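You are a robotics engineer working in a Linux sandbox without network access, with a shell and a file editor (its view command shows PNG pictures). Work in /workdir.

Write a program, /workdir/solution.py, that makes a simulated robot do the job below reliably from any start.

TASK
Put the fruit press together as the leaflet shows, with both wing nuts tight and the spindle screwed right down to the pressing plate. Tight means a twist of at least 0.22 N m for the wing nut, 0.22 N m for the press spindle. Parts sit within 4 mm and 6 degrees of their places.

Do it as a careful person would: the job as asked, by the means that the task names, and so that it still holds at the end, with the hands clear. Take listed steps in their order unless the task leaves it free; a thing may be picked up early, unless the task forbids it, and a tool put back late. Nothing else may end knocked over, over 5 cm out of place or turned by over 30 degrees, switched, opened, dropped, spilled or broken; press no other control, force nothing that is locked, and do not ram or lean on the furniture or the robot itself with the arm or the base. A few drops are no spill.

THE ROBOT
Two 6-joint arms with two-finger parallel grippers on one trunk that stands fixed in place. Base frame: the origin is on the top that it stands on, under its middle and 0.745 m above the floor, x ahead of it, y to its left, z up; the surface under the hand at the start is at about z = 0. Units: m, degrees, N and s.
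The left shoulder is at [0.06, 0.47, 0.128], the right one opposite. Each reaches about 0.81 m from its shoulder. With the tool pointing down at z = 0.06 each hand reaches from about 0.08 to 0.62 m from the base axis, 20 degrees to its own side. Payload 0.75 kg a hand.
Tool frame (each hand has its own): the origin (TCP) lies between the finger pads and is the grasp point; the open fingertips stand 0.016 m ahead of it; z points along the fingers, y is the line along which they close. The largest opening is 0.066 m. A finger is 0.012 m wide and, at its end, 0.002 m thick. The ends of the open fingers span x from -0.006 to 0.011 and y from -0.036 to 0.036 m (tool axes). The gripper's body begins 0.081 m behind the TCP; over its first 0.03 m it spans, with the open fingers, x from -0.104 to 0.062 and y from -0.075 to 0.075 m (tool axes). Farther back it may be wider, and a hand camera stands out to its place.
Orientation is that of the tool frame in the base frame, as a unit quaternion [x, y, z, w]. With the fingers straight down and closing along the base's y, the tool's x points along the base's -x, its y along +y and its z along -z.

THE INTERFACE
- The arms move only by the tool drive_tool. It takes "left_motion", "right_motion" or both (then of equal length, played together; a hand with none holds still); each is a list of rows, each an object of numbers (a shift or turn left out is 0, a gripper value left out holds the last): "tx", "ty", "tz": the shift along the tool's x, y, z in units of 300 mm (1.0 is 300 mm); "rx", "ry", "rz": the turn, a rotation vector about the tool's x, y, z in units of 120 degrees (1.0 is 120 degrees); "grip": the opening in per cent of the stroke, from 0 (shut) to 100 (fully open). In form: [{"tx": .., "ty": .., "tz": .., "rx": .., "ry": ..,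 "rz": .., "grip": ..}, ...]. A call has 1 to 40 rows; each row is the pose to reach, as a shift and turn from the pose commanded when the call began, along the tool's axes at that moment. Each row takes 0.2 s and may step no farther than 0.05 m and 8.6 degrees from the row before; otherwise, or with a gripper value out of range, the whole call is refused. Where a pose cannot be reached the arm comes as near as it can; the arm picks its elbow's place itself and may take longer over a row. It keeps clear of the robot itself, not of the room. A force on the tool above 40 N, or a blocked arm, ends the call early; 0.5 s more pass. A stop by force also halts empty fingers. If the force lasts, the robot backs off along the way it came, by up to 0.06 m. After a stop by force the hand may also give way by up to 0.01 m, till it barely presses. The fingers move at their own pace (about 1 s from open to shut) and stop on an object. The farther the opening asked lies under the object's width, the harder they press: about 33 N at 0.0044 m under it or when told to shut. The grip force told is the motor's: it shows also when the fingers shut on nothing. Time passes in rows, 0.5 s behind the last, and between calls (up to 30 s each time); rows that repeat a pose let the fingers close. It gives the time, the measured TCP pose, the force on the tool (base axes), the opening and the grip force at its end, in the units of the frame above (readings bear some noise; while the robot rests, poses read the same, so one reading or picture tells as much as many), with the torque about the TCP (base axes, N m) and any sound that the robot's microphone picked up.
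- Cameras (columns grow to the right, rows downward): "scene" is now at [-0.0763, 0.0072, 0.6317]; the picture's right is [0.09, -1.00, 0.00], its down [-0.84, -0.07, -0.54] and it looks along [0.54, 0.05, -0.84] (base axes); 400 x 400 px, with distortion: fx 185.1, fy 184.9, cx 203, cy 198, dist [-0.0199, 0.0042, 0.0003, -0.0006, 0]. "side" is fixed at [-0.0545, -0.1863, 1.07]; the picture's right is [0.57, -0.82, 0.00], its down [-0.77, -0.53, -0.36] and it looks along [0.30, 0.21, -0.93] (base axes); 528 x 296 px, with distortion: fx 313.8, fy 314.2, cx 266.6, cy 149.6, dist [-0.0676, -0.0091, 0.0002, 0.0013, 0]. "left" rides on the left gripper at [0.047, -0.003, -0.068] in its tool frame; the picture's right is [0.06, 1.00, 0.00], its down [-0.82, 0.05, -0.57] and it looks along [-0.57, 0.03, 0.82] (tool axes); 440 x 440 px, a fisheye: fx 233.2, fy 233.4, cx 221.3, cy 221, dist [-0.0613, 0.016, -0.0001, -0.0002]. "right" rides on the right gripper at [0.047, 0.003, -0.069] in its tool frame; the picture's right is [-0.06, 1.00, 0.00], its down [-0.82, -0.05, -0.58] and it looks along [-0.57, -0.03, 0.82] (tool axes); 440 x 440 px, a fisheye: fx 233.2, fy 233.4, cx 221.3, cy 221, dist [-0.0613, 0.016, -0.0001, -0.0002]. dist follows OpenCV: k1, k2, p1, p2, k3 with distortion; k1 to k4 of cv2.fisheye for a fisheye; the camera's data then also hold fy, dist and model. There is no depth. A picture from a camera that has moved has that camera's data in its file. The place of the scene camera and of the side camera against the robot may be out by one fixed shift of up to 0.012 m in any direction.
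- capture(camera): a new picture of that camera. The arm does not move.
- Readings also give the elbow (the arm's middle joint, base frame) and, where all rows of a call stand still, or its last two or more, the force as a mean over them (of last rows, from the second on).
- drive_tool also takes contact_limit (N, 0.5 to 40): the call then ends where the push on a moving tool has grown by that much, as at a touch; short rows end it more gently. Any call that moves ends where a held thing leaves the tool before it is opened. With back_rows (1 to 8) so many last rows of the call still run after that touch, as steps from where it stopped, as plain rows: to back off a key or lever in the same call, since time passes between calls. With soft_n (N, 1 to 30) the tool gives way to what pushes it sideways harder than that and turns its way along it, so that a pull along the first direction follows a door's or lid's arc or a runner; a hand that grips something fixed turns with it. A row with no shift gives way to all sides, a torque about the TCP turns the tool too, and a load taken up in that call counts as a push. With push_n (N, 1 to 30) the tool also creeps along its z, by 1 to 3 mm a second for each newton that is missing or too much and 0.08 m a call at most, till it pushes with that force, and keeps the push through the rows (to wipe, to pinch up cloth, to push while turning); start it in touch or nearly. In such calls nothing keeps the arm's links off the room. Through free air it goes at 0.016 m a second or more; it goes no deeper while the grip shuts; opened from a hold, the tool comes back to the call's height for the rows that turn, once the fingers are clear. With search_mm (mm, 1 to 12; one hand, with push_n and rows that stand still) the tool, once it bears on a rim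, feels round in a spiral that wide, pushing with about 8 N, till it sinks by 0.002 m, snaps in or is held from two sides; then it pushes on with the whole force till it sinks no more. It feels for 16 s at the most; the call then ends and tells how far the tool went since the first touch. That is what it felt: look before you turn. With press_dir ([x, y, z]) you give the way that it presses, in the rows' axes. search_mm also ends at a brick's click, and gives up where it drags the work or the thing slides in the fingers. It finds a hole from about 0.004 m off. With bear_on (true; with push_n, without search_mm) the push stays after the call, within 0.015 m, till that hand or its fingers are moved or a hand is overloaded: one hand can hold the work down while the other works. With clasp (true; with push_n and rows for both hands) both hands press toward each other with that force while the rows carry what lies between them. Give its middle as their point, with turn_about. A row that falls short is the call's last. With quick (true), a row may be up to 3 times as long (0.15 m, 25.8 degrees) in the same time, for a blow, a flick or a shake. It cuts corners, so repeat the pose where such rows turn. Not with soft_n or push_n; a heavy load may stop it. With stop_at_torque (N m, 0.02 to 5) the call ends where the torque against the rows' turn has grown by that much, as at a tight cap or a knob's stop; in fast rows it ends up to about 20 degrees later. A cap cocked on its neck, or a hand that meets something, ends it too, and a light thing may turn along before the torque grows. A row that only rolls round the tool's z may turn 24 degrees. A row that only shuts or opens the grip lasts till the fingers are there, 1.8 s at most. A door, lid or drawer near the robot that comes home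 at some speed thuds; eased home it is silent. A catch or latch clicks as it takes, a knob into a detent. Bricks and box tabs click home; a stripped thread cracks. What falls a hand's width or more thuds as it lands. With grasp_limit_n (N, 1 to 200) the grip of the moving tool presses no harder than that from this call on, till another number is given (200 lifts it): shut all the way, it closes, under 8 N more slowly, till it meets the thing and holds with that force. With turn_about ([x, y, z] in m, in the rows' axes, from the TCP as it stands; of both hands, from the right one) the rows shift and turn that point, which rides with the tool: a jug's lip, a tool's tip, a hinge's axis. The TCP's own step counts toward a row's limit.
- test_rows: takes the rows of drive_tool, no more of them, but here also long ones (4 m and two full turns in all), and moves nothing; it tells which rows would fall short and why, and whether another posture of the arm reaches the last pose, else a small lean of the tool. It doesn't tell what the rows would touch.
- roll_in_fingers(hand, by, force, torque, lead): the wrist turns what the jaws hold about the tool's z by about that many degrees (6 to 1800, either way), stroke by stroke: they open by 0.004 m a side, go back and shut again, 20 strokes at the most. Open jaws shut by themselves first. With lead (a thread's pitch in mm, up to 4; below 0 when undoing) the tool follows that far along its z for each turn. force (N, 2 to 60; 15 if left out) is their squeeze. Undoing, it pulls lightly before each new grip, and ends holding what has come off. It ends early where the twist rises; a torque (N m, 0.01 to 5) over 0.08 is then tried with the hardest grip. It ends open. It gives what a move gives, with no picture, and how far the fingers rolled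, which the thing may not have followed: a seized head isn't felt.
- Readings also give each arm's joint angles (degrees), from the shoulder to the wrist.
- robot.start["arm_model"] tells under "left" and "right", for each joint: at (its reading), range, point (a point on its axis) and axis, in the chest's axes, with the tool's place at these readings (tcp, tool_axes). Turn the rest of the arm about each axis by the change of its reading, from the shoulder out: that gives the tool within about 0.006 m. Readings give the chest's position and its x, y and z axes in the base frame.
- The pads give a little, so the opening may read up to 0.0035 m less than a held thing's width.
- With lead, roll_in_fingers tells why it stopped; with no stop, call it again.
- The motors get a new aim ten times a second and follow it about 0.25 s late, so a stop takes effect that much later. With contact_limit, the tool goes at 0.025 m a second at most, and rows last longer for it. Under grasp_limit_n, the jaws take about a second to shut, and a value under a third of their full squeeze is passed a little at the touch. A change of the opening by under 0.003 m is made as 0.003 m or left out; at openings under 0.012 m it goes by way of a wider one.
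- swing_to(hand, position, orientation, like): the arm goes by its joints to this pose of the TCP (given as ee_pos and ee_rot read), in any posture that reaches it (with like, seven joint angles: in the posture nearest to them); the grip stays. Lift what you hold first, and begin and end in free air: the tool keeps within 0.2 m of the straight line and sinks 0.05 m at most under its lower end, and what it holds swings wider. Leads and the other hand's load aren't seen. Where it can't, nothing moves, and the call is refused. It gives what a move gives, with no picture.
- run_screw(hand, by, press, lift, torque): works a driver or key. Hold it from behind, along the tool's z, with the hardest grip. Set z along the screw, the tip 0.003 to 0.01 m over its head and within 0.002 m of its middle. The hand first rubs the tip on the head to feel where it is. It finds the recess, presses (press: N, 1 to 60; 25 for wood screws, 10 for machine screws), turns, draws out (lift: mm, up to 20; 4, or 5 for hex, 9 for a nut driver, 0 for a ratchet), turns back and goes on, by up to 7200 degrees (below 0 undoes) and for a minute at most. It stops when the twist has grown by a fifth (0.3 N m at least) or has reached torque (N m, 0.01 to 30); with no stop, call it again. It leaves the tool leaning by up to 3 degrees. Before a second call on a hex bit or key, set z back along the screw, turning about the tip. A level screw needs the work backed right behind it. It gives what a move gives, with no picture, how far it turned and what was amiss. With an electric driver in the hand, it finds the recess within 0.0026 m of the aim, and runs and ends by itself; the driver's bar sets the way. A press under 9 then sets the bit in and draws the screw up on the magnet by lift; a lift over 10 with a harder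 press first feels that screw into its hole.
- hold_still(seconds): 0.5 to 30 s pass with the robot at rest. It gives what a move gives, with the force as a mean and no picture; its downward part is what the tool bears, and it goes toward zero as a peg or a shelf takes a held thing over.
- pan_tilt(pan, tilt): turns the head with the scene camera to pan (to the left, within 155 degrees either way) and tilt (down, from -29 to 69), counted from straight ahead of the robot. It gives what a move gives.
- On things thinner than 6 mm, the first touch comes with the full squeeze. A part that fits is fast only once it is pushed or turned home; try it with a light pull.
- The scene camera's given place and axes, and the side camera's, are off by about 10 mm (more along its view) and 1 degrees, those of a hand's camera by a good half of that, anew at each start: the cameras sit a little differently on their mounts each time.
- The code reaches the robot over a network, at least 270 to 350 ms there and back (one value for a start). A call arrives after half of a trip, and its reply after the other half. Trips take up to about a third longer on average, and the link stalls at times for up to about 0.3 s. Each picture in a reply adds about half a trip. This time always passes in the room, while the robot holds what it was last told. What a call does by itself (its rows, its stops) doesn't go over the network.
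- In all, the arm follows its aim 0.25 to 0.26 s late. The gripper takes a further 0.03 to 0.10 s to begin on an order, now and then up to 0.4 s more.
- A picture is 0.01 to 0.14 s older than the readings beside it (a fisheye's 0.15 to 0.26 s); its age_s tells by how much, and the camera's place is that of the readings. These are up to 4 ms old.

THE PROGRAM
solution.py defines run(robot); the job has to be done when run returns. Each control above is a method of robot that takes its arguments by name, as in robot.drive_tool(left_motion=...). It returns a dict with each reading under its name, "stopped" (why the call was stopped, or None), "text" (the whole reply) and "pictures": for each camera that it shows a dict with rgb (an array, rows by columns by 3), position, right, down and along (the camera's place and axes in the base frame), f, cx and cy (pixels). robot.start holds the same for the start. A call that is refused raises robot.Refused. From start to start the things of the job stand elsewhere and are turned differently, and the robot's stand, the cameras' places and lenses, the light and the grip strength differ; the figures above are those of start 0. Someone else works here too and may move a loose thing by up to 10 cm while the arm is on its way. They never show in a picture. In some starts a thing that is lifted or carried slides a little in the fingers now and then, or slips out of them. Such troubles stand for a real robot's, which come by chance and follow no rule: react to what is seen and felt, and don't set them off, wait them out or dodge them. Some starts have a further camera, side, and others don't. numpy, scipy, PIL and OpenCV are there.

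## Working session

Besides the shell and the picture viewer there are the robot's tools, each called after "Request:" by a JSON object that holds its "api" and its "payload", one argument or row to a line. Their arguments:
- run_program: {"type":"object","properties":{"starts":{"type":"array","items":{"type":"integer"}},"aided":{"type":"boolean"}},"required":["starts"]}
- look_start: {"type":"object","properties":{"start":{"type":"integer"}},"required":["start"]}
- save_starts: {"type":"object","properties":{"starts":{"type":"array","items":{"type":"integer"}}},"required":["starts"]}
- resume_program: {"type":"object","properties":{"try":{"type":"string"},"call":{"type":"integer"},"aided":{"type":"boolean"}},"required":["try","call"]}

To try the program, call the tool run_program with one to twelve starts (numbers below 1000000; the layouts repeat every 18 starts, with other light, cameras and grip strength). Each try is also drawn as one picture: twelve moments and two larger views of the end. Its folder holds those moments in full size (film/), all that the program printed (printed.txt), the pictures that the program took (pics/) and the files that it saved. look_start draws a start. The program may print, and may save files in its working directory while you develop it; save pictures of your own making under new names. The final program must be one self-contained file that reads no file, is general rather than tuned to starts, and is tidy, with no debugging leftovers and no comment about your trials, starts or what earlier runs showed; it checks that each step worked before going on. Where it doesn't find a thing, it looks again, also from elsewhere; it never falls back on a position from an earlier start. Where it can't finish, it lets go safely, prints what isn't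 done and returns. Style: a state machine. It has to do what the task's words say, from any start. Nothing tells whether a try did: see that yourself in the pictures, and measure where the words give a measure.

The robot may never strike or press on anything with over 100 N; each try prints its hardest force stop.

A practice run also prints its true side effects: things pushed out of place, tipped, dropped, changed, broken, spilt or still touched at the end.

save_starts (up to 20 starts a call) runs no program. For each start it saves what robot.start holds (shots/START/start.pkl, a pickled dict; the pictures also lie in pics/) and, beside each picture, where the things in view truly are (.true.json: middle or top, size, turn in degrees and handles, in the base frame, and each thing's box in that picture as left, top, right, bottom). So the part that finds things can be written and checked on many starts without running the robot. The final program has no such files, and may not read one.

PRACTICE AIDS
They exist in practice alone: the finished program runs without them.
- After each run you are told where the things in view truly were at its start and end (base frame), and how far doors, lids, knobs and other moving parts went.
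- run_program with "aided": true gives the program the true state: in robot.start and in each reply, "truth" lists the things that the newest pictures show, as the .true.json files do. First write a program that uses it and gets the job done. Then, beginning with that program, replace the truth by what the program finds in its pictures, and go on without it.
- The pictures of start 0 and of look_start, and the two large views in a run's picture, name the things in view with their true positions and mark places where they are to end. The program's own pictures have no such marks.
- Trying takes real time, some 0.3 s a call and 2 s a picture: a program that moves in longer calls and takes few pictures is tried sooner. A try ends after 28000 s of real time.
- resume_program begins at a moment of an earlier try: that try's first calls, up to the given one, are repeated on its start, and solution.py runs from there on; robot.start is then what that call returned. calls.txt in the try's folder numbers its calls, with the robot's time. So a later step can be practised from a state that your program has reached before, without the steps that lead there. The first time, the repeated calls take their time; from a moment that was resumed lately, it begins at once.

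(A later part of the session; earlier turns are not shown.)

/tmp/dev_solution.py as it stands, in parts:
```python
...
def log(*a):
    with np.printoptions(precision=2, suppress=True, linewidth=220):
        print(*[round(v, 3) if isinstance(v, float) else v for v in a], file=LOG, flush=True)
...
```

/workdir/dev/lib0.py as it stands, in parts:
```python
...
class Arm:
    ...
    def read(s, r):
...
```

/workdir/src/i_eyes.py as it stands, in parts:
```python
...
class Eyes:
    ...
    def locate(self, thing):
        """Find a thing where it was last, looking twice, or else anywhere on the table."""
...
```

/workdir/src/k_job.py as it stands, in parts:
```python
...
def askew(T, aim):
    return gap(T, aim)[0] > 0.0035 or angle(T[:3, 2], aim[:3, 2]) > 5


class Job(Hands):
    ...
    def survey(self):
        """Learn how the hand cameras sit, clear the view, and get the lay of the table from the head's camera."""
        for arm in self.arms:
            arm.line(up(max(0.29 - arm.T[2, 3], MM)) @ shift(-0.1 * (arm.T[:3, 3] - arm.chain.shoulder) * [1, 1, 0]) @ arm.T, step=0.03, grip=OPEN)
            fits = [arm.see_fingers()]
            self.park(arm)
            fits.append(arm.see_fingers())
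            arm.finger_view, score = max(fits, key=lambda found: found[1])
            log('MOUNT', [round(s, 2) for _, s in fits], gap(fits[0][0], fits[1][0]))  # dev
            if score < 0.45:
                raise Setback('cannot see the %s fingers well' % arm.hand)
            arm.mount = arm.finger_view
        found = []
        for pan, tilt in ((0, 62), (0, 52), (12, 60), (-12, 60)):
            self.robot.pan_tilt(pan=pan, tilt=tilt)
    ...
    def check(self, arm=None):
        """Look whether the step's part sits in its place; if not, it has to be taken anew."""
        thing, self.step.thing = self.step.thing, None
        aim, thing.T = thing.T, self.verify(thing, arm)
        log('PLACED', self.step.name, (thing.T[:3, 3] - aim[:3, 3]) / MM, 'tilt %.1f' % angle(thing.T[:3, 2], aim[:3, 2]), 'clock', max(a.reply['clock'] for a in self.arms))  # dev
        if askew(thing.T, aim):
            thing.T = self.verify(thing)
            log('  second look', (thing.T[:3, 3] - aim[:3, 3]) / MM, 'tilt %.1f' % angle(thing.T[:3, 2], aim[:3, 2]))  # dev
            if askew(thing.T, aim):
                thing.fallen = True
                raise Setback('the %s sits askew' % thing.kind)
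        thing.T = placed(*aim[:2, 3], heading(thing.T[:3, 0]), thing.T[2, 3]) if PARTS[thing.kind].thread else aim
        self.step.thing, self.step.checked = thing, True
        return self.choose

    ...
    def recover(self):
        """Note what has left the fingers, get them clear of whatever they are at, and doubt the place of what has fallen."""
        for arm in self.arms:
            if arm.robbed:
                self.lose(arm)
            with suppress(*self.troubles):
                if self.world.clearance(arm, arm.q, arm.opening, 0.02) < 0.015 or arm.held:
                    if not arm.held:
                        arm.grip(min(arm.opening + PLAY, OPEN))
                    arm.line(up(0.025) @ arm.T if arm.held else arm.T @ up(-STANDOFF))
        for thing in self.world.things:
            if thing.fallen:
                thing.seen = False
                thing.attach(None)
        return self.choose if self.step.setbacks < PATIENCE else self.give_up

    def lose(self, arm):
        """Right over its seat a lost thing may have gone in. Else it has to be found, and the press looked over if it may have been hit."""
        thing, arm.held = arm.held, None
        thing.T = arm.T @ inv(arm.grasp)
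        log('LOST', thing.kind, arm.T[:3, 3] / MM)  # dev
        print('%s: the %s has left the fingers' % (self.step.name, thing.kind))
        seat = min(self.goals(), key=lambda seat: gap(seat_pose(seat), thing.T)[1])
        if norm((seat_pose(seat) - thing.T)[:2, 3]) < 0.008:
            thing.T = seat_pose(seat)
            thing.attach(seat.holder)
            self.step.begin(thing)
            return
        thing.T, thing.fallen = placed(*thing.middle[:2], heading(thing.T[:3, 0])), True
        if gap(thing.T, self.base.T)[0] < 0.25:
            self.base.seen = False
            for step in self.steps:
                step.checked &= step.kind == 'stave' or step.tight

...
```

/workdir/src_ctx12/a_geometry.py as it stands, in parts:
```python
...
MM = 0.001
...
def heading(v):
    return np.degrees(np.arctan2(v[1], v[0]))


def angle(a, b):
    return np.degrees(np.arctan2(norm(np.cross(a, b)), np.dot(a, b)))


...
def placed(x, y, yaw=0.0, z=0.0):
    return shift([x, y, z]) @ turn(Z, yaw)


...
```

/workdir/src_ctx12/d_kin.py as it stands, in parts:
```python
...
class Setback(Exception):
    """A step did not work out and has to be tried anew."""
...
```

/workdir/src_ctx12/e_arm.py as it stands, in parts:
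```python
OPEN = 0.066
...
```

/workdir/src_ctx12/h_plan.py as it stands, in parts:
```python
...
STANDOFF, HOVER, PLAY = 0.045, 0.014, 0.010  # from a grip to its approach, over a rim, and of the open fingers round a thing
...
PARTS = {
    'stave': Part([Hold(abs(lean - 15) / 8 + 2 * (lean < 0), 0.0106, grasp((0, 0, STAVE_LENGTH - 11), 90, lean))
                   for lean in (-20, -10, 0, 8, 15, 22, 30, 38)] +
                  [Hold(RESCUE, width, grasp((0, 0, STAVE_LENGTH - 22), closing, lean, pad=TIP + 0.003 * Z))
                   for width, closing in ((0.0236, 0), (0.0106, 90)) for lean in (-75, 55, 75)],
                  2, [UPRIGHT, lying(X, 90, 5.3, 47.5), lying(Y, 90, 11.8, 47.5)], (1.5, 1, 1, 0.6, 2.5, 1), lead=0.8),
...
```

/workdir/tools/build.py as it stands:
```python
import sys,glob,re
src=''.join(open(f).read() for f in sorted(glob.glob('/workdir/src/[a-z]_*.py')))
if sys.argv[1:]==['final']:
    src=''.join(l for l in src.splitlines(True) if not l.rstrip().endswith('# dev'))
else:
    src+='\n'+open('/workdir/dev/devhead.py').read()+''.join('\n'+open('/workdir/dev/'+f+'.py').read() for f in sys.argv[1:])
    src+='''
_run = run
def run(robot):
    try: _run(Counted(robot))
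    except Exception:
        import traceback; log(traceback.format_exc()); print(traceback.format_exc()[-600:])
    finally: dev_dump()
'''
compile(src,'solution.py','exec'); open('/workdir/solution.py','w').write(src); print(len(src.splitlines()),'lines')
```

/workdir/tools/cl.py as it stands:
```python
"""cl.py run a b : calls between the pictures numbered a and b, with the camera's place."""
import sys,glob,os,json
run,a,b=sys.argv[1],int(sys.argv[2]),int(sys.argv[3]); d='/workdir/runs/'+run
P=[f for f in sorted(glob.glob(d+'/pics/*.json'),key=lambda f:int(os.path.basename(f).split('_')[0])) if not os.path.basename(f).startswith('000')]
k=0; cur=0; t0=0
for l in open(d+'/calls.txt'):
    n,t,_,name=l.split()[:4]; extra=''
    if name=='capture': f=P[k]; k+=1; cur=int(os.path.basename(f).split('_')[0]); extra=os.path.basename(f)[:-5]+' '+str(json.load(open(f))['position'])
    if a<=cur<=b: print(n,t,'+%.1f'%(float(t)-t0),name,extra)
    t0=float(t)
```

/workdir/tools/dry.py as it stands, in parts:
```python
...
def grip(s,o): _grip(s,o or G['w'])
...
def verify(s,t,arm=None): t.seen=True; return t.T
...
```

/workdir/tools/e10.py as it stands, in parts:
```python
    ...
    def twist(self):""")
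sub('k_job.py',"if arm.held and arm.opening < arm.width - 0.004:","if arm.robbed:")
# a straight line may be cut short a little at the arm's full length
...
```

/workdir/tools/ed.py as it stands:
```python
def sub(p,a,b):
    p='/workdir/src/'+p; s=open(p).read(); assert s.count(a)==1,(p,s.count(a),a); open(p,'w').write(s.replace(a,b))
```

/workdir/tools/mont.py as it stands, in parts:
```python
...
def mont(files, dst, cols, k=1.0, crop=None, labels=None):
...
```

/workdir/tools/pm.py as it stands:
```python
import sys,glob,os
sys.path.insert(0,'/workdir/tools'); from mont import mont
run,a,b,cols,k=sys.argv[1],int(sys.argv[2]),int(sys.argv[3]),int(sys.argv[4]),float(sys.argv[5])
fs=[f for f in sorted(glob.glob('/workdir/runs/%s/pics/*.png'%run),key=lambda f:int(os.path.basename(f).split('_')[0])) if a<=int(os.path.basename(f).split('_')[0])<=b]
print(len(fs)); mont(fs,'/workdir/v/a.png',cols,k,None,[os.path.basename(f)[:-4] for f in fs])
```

View /workdir/v/a.png

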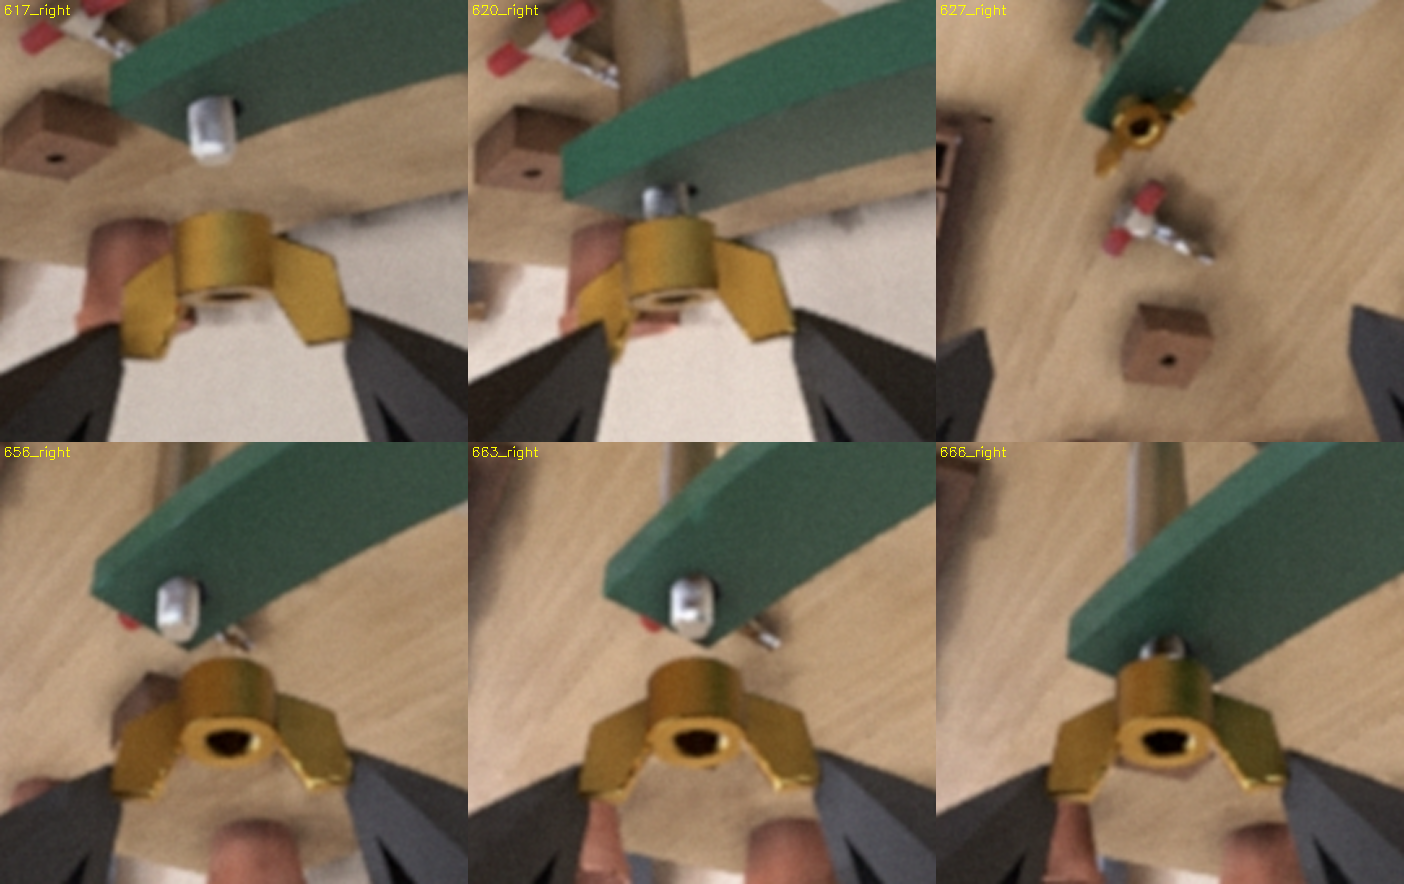

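```bash
cd /workdir && ls runs/023_start127/pics/*.png | sed 's/.*\///; s/.png//' | tail -112 | tr '\n' ' '; echo; ls runs/023_start128/pics/*.png | sed 's/.*\///; s/.png//' | tail -80 | tr '\n' ' '; grep -c "second look" runs/022_start*/log.txt | tr '\n' ' '; grep -h -B1 "second look" runs/02[02]_start*/log.txt | grep -v fit | head
```

```text
373_right 375_right 383_right 385_right 394_right 396_right 402_right 407_right 410_left 416_left 418_left 424_left 429_left 431_left 437_left 439_left 451_left 456_left 459_right 467_right 470_right 477_right 482_right 484_right 492_right 494_right 500_right 505_right 508_left 511_left 516_left 523_left 530_left 536_left 542_left 548_left 554_left 560_left 565_left 571_left 578_left 584_left 590_left 612_left 616_right 626_right 628_right 630_right 638_right 640_right 649_left 652_right 654_right 656_right 658_right 660_right 662_right 665_left 668_left 670_left 673_right 679_right 685_right 687_right 690_right 698_right 704_right 710_right 715_right 721_right 726_right 733_right 739_right 744_right 750_right 755_right 761_right 781_right 784_right 793_right 795_right 801_right 807_right 813_right 818_right 821_left 823_left 825_left 827_left 830_left 832_left 834_left 836_left 842_left 844_left 852_left 857_left 859_left 862_left 868_left 874_left 881_left 888_left 894_left 902_left 909_left 915_left 920_left 926_left 933_left 941_left 962_left 
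452_right 457_right 462_right 466_left 469_left 475_left 481_left 486_left 491_left 497_left 502_left 507_left 514_left 519_left 525_left 533_left 539_left 545_left 568_left 572_right 584_right 586_right 588_right 590_right 593_right 595_right 597_right 599_right 601_right 603_right 605_right 611_right 613_right 616_right 621_right 623_right 627_right 634_right 639_right 644_right 650_right 655_right 661_right 667_right 673_right 678_right 684_right 690_right 698_right 705_right 723_right 726_right 734_right 738_right 740_right 742_right 745_right 747_right 749_right 751_right 759_right 761_right 766_right 771_right 773_right 776_right 783_right 789_right 796_right 801_right 806_right 812_right 817_right 822_right 827_right 834_right 841_right 847_right 853_right 874_right runs/022_start112/log.txt:0 runs/022_start113/log.txt:0 runs/022_start114/log.txt:0 runs/022_start115/log.txt:0 runs/022_start116/log.txt:0 runs/022_start117/log.txt:0 runs/022_start118/log.txt:0 runs/022_start119/log.txt:0 runs/022_start120/log.txt:0 runs/022_start121/log.txt:0 runs/022_start122/log.txt:0 runs/022_start123/log.txt:0 
```

```bash
cd /workdir && python tools/pm.py 023_start127 616 690 7 0.5 && cp v/a.png v/b.png && python tools/pm.py 023_start127 784 862 7 0.5; python tools/cl.py 023_start127 638 690 | awk '{printf "%s %s %s %s | ", $1,$3,substr($4,1,5),$5}'
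```

```text
21
21
585 +0.3 captu 638_right | 586 +4.5 drive  | 587 +0.3 captu 640_right | 588 +1.5 drive  | 589 +2.0 drive  | 590 +1.1 swing  | 591 +2.0 drive  | 592 +1.8 drive  | 593 +5.9 drive  | 594 +3.4 drive  | 595 +0.3 captu 649_left | 596 +4.5 drive  | 597 +3.4 drive  | 598 +0.3 captu 652_right | 599 +2.6 drive  | 600 +0.3 captu 654_right | 601 +3.4 drive  | 602 +0.3 captu 656_right | 603 +7.5 drive  | 604 +0.3 captu 658_right | 605 +2.4 drive  | 606 +0.3 captu 660_right | 607 +3.8 drive  | 608 +0.3 captu 662_right | 609 +8.4 drive  | 610 +3.6 drive  | 611 +0.3 captu 665_left | 612 +2.8 drive  | 613 +0.3 captu 668_left | 614 +2.8 drive  | 615 +0.3 captu 670_left | 616 +4.1 drive  | 617 +7.3 drive  | 618 +0.3 captu 673_right | 619 +1.4 drive  | 620 +1.4 drive  | 621 +1.8 drive  | 622 +1.7 drive  | 623 +1.6 drive  | 624 +0.3 captu 679_right | 625 +2.3 drive  | 626 +0.9 swing  | 627 +1.3 drive  | 628 +1.8 drive  | 629 +3.2 drive  | 630 +0.3 captu 685_right | 631 +5.6 drive  | 632 +0.3 captu 687_right | 633 +2.3 drive  | 634 +3.4 drive  | 635 +0.3 captu 690_right | 636 +1.4 drive  | 637 +1.2 drive  | 638 +1.9 drive  | 639 +8.3 drive  | 640 +1.5 drive  | 641 +3.6 drive  | 
```

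View /workdir/v/b.png

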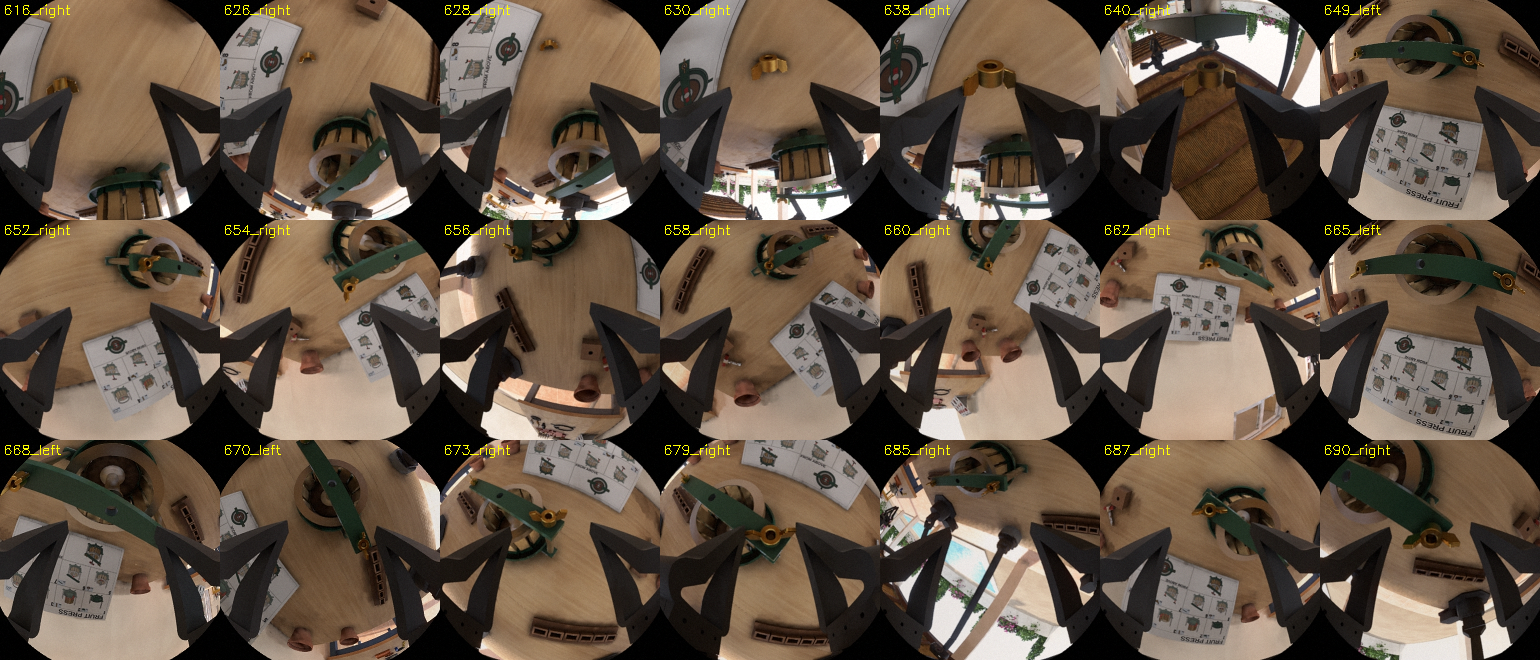

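View /workdir/v/a.png

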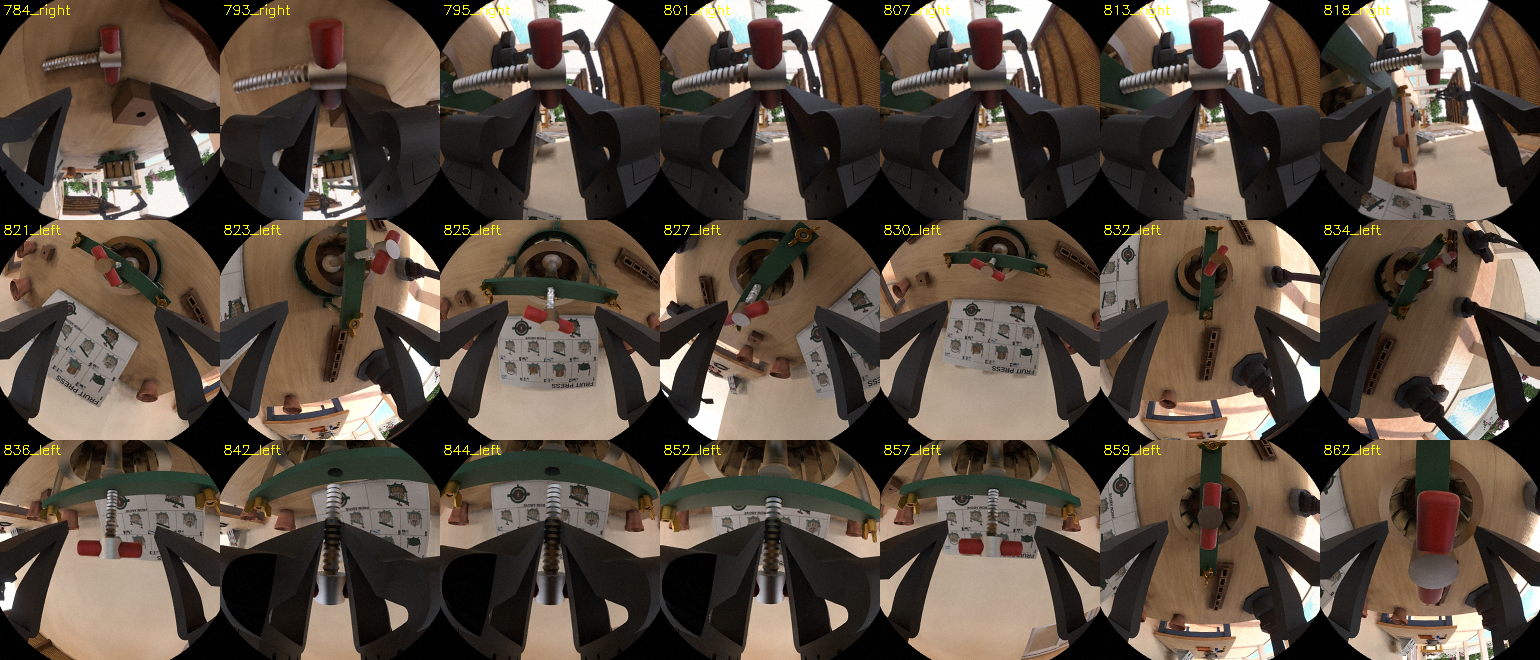

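```bash
cd /workdir && python - <<'EOF'
import sys,glob,os
sys.path.insert(0,'/workdir/tools'); from mont import mont
def P(run,a,b): return [f for f in sorted(glob.glob('/workdir/runs/%s/pics/*.png'%run),key=lambda f:int(os.path.basename(f).split('_')[0])) if a<=int(os.path.basename(f).split('_')[0])<=b]
fs=P('023_start128',572,623)+P('023_start128',726,773)
mont(fs,'/workdir/v/a.png',8,.45,None,[os.path.basename(f)[:-4] for f in fs])
fs=P('023_start133',560,665)
mont(fs,'/workdir/v/b.png',8,.45,None,[os.path.basename(f)[:-4] for f in fs])
EOF
```

```text
(no output)
```

View /workdir/v/a.png

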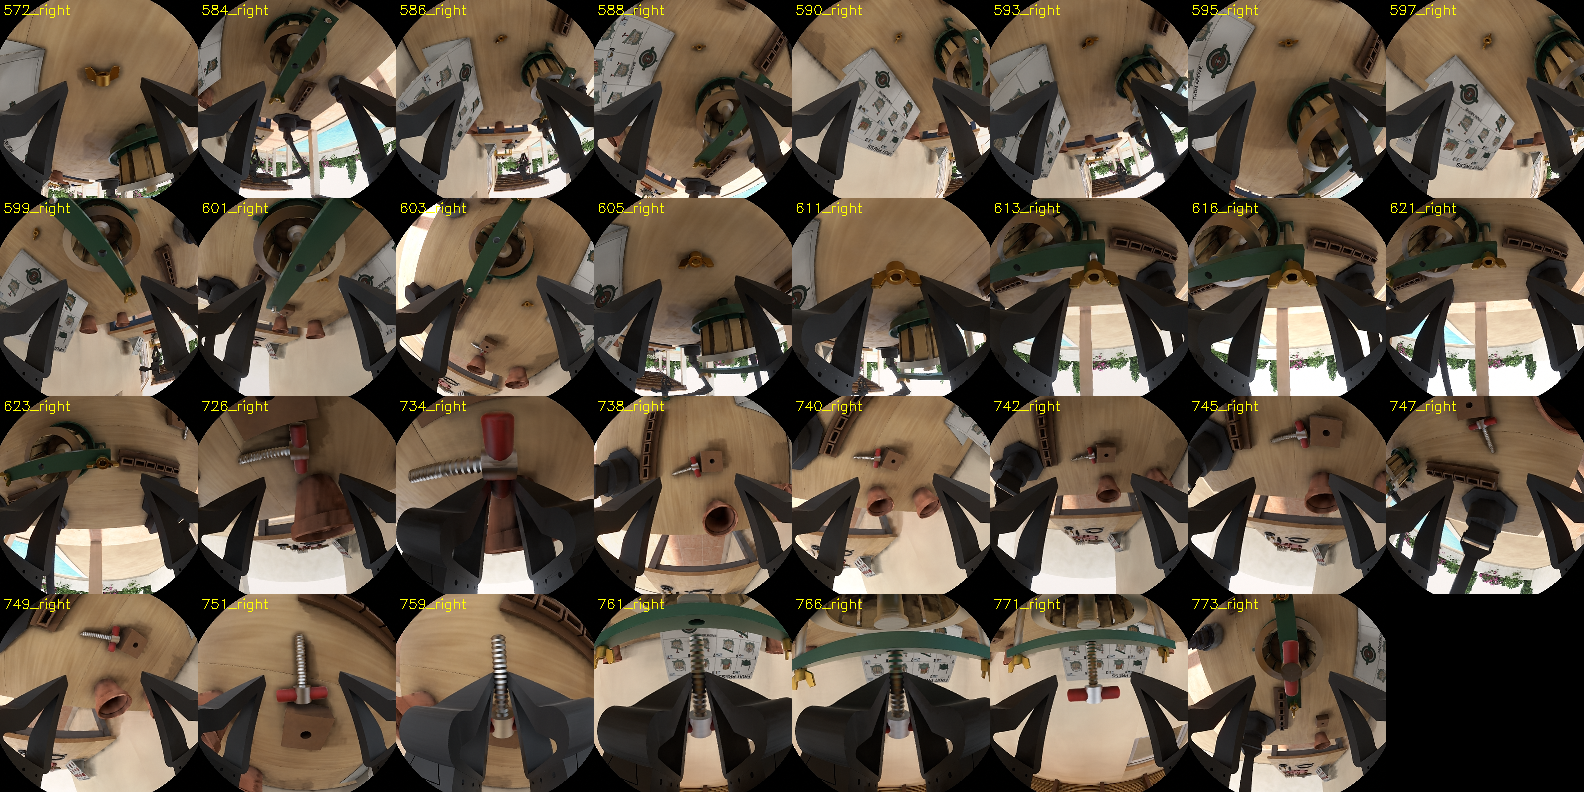

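View /workdir/v/b.png

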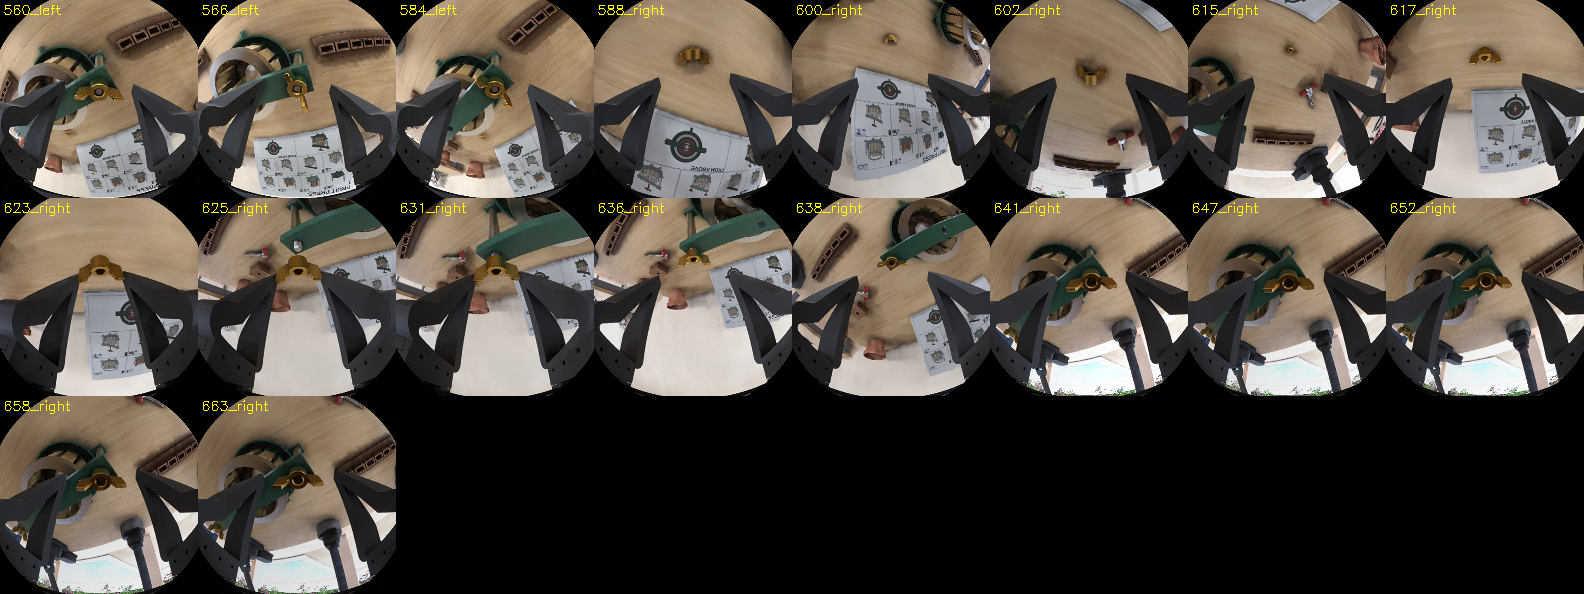

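```bash
cd /workdir && cat > /tmp/e4.py <<'EOF'
import sys; sys.path.insert(0,'/workdir/tools')
from ed import sub
s=open('/workdir/src/k_job.py').read()
a=s.index('        """Look whether the step\'s part sits in its place'); b=s.index('        thing.T = placed(*aim[:2, 3], heading(thing.T[:3, 0]), thing.T[2, 3]) if PARTS')
s=s[:a]+'''        """Look whether the step's part sits in its place, which may have shifted with the press; if not, it has to be taken anew."""
        thing, self.step.thing = self.step.thing, None
        T = self.verify(thing, arm)
        log('PLACED', self.step.name, (T[:3, 3] - thing.T[:3, 3]) / MM, 'tilt %.1f' % angle(T[:3, 2], thing.T[:3, 2]), 'clock', max(a.reply['clock'] for a in self.arms))  # dev
        if askew(T, thing.T):
            self.locate(self.base)
            T = self.verify(thing)
            log('  second look', (T[:3, 3] - thing.T[:3, 3]) / MM, 'tilt %.1f' % angle(T[:3, 2], thing.T[:3, 2]))  # dev
        if askew(T, thing.T):
            thing.T, thing.fallen = T, True
            raise Setback('the %s sits askew' % thing.kind)
        if PARTS[thing.kind].thread:
            thing.T = placed(*thing.T[:2, 3], heading(T[:3, 0]), T[2, 3])
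'''+s[s.index('\n',b)+1:]
open('/workdir/src/k_job.py','w').write(s)
sub('k_job.py','''        for arm in self.arms:
            if arm.robbed:
                self.lose(arm)
''','''        for arm in self.arms:
            opening = min((arm.width if arm.held else arm.opening) + PLAY, OPEN)
            if arm.robbed:
                self.lose(arm)
''')
sub('k_job.py','arm.grip(min(arm.opening + PLAY, OPEN))','arm.grip(opening)')
sub('k_job.py','thing.T)[:2, 3]) < 0.008:','thing.T)[:2, 3]) < 0.02:')
EOF
python /tmp/e4.py; sed -n '/def check/,/def wind/p' src/k_job.py; python tools/dry.py 3 2>&1 | tail -5
```

```text
    def check(self, arm=None):
        """Look whether the step's part sits in its place, which may have shifted with the press; if not, it has to be taken anew."""
        thing, self.step.thing = self.step.thing, None
        T = self.verify(thing, arm)
        log('PLACED', self.step.name, (T[:3, 3] - thing.T[:3, 3]) / MM, 'tilt %.1f' % angle(T[:3, 2], thing.T[:3, 2]), 'clock', max(a.reply['clock'] for a in self.arms))  # dev
        if askew(T, thing.T):
            self.locate(self.base)
            T = self.verify(thing)
            log('  second look', (T[:3, 3] - thing.T[:3, 3]) / MM, 'tilt %.1f' % angle(T[:3, 2], thing.T[:3, 2]))  # dev
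        if askew(T, thing.T):
            thing.T, thing.fallen = T, True
            raise Setback('the %s sits askew' % thing.kind)
        if PARTS[thing.kind].thread:
            thing.T = placed(*thing.T[:2, 3], heading(T[:3, 0]), T[2, 3])
        self.step.thing, self.step.checked = thing, True
        return self.choose

    def wind(self):
left wing nut: tight at 0.40 N m
right wing nut: tight at 0.40 N m
spindle: tight at 0.40 N m
The press is together.
3 calls 558 clock 736 cpu 20
```

```bash
cd /workdir && python tools/build.py final && python tools/unused.py && rm -rf src_ctx12b && cp -r src src_ctx12b && cp solution.py old/final_b.py
```

```text
1944 lines
never read: []
unused in search 504 {'score'}
undefined: set()
longest line 150 over 150: 0
```

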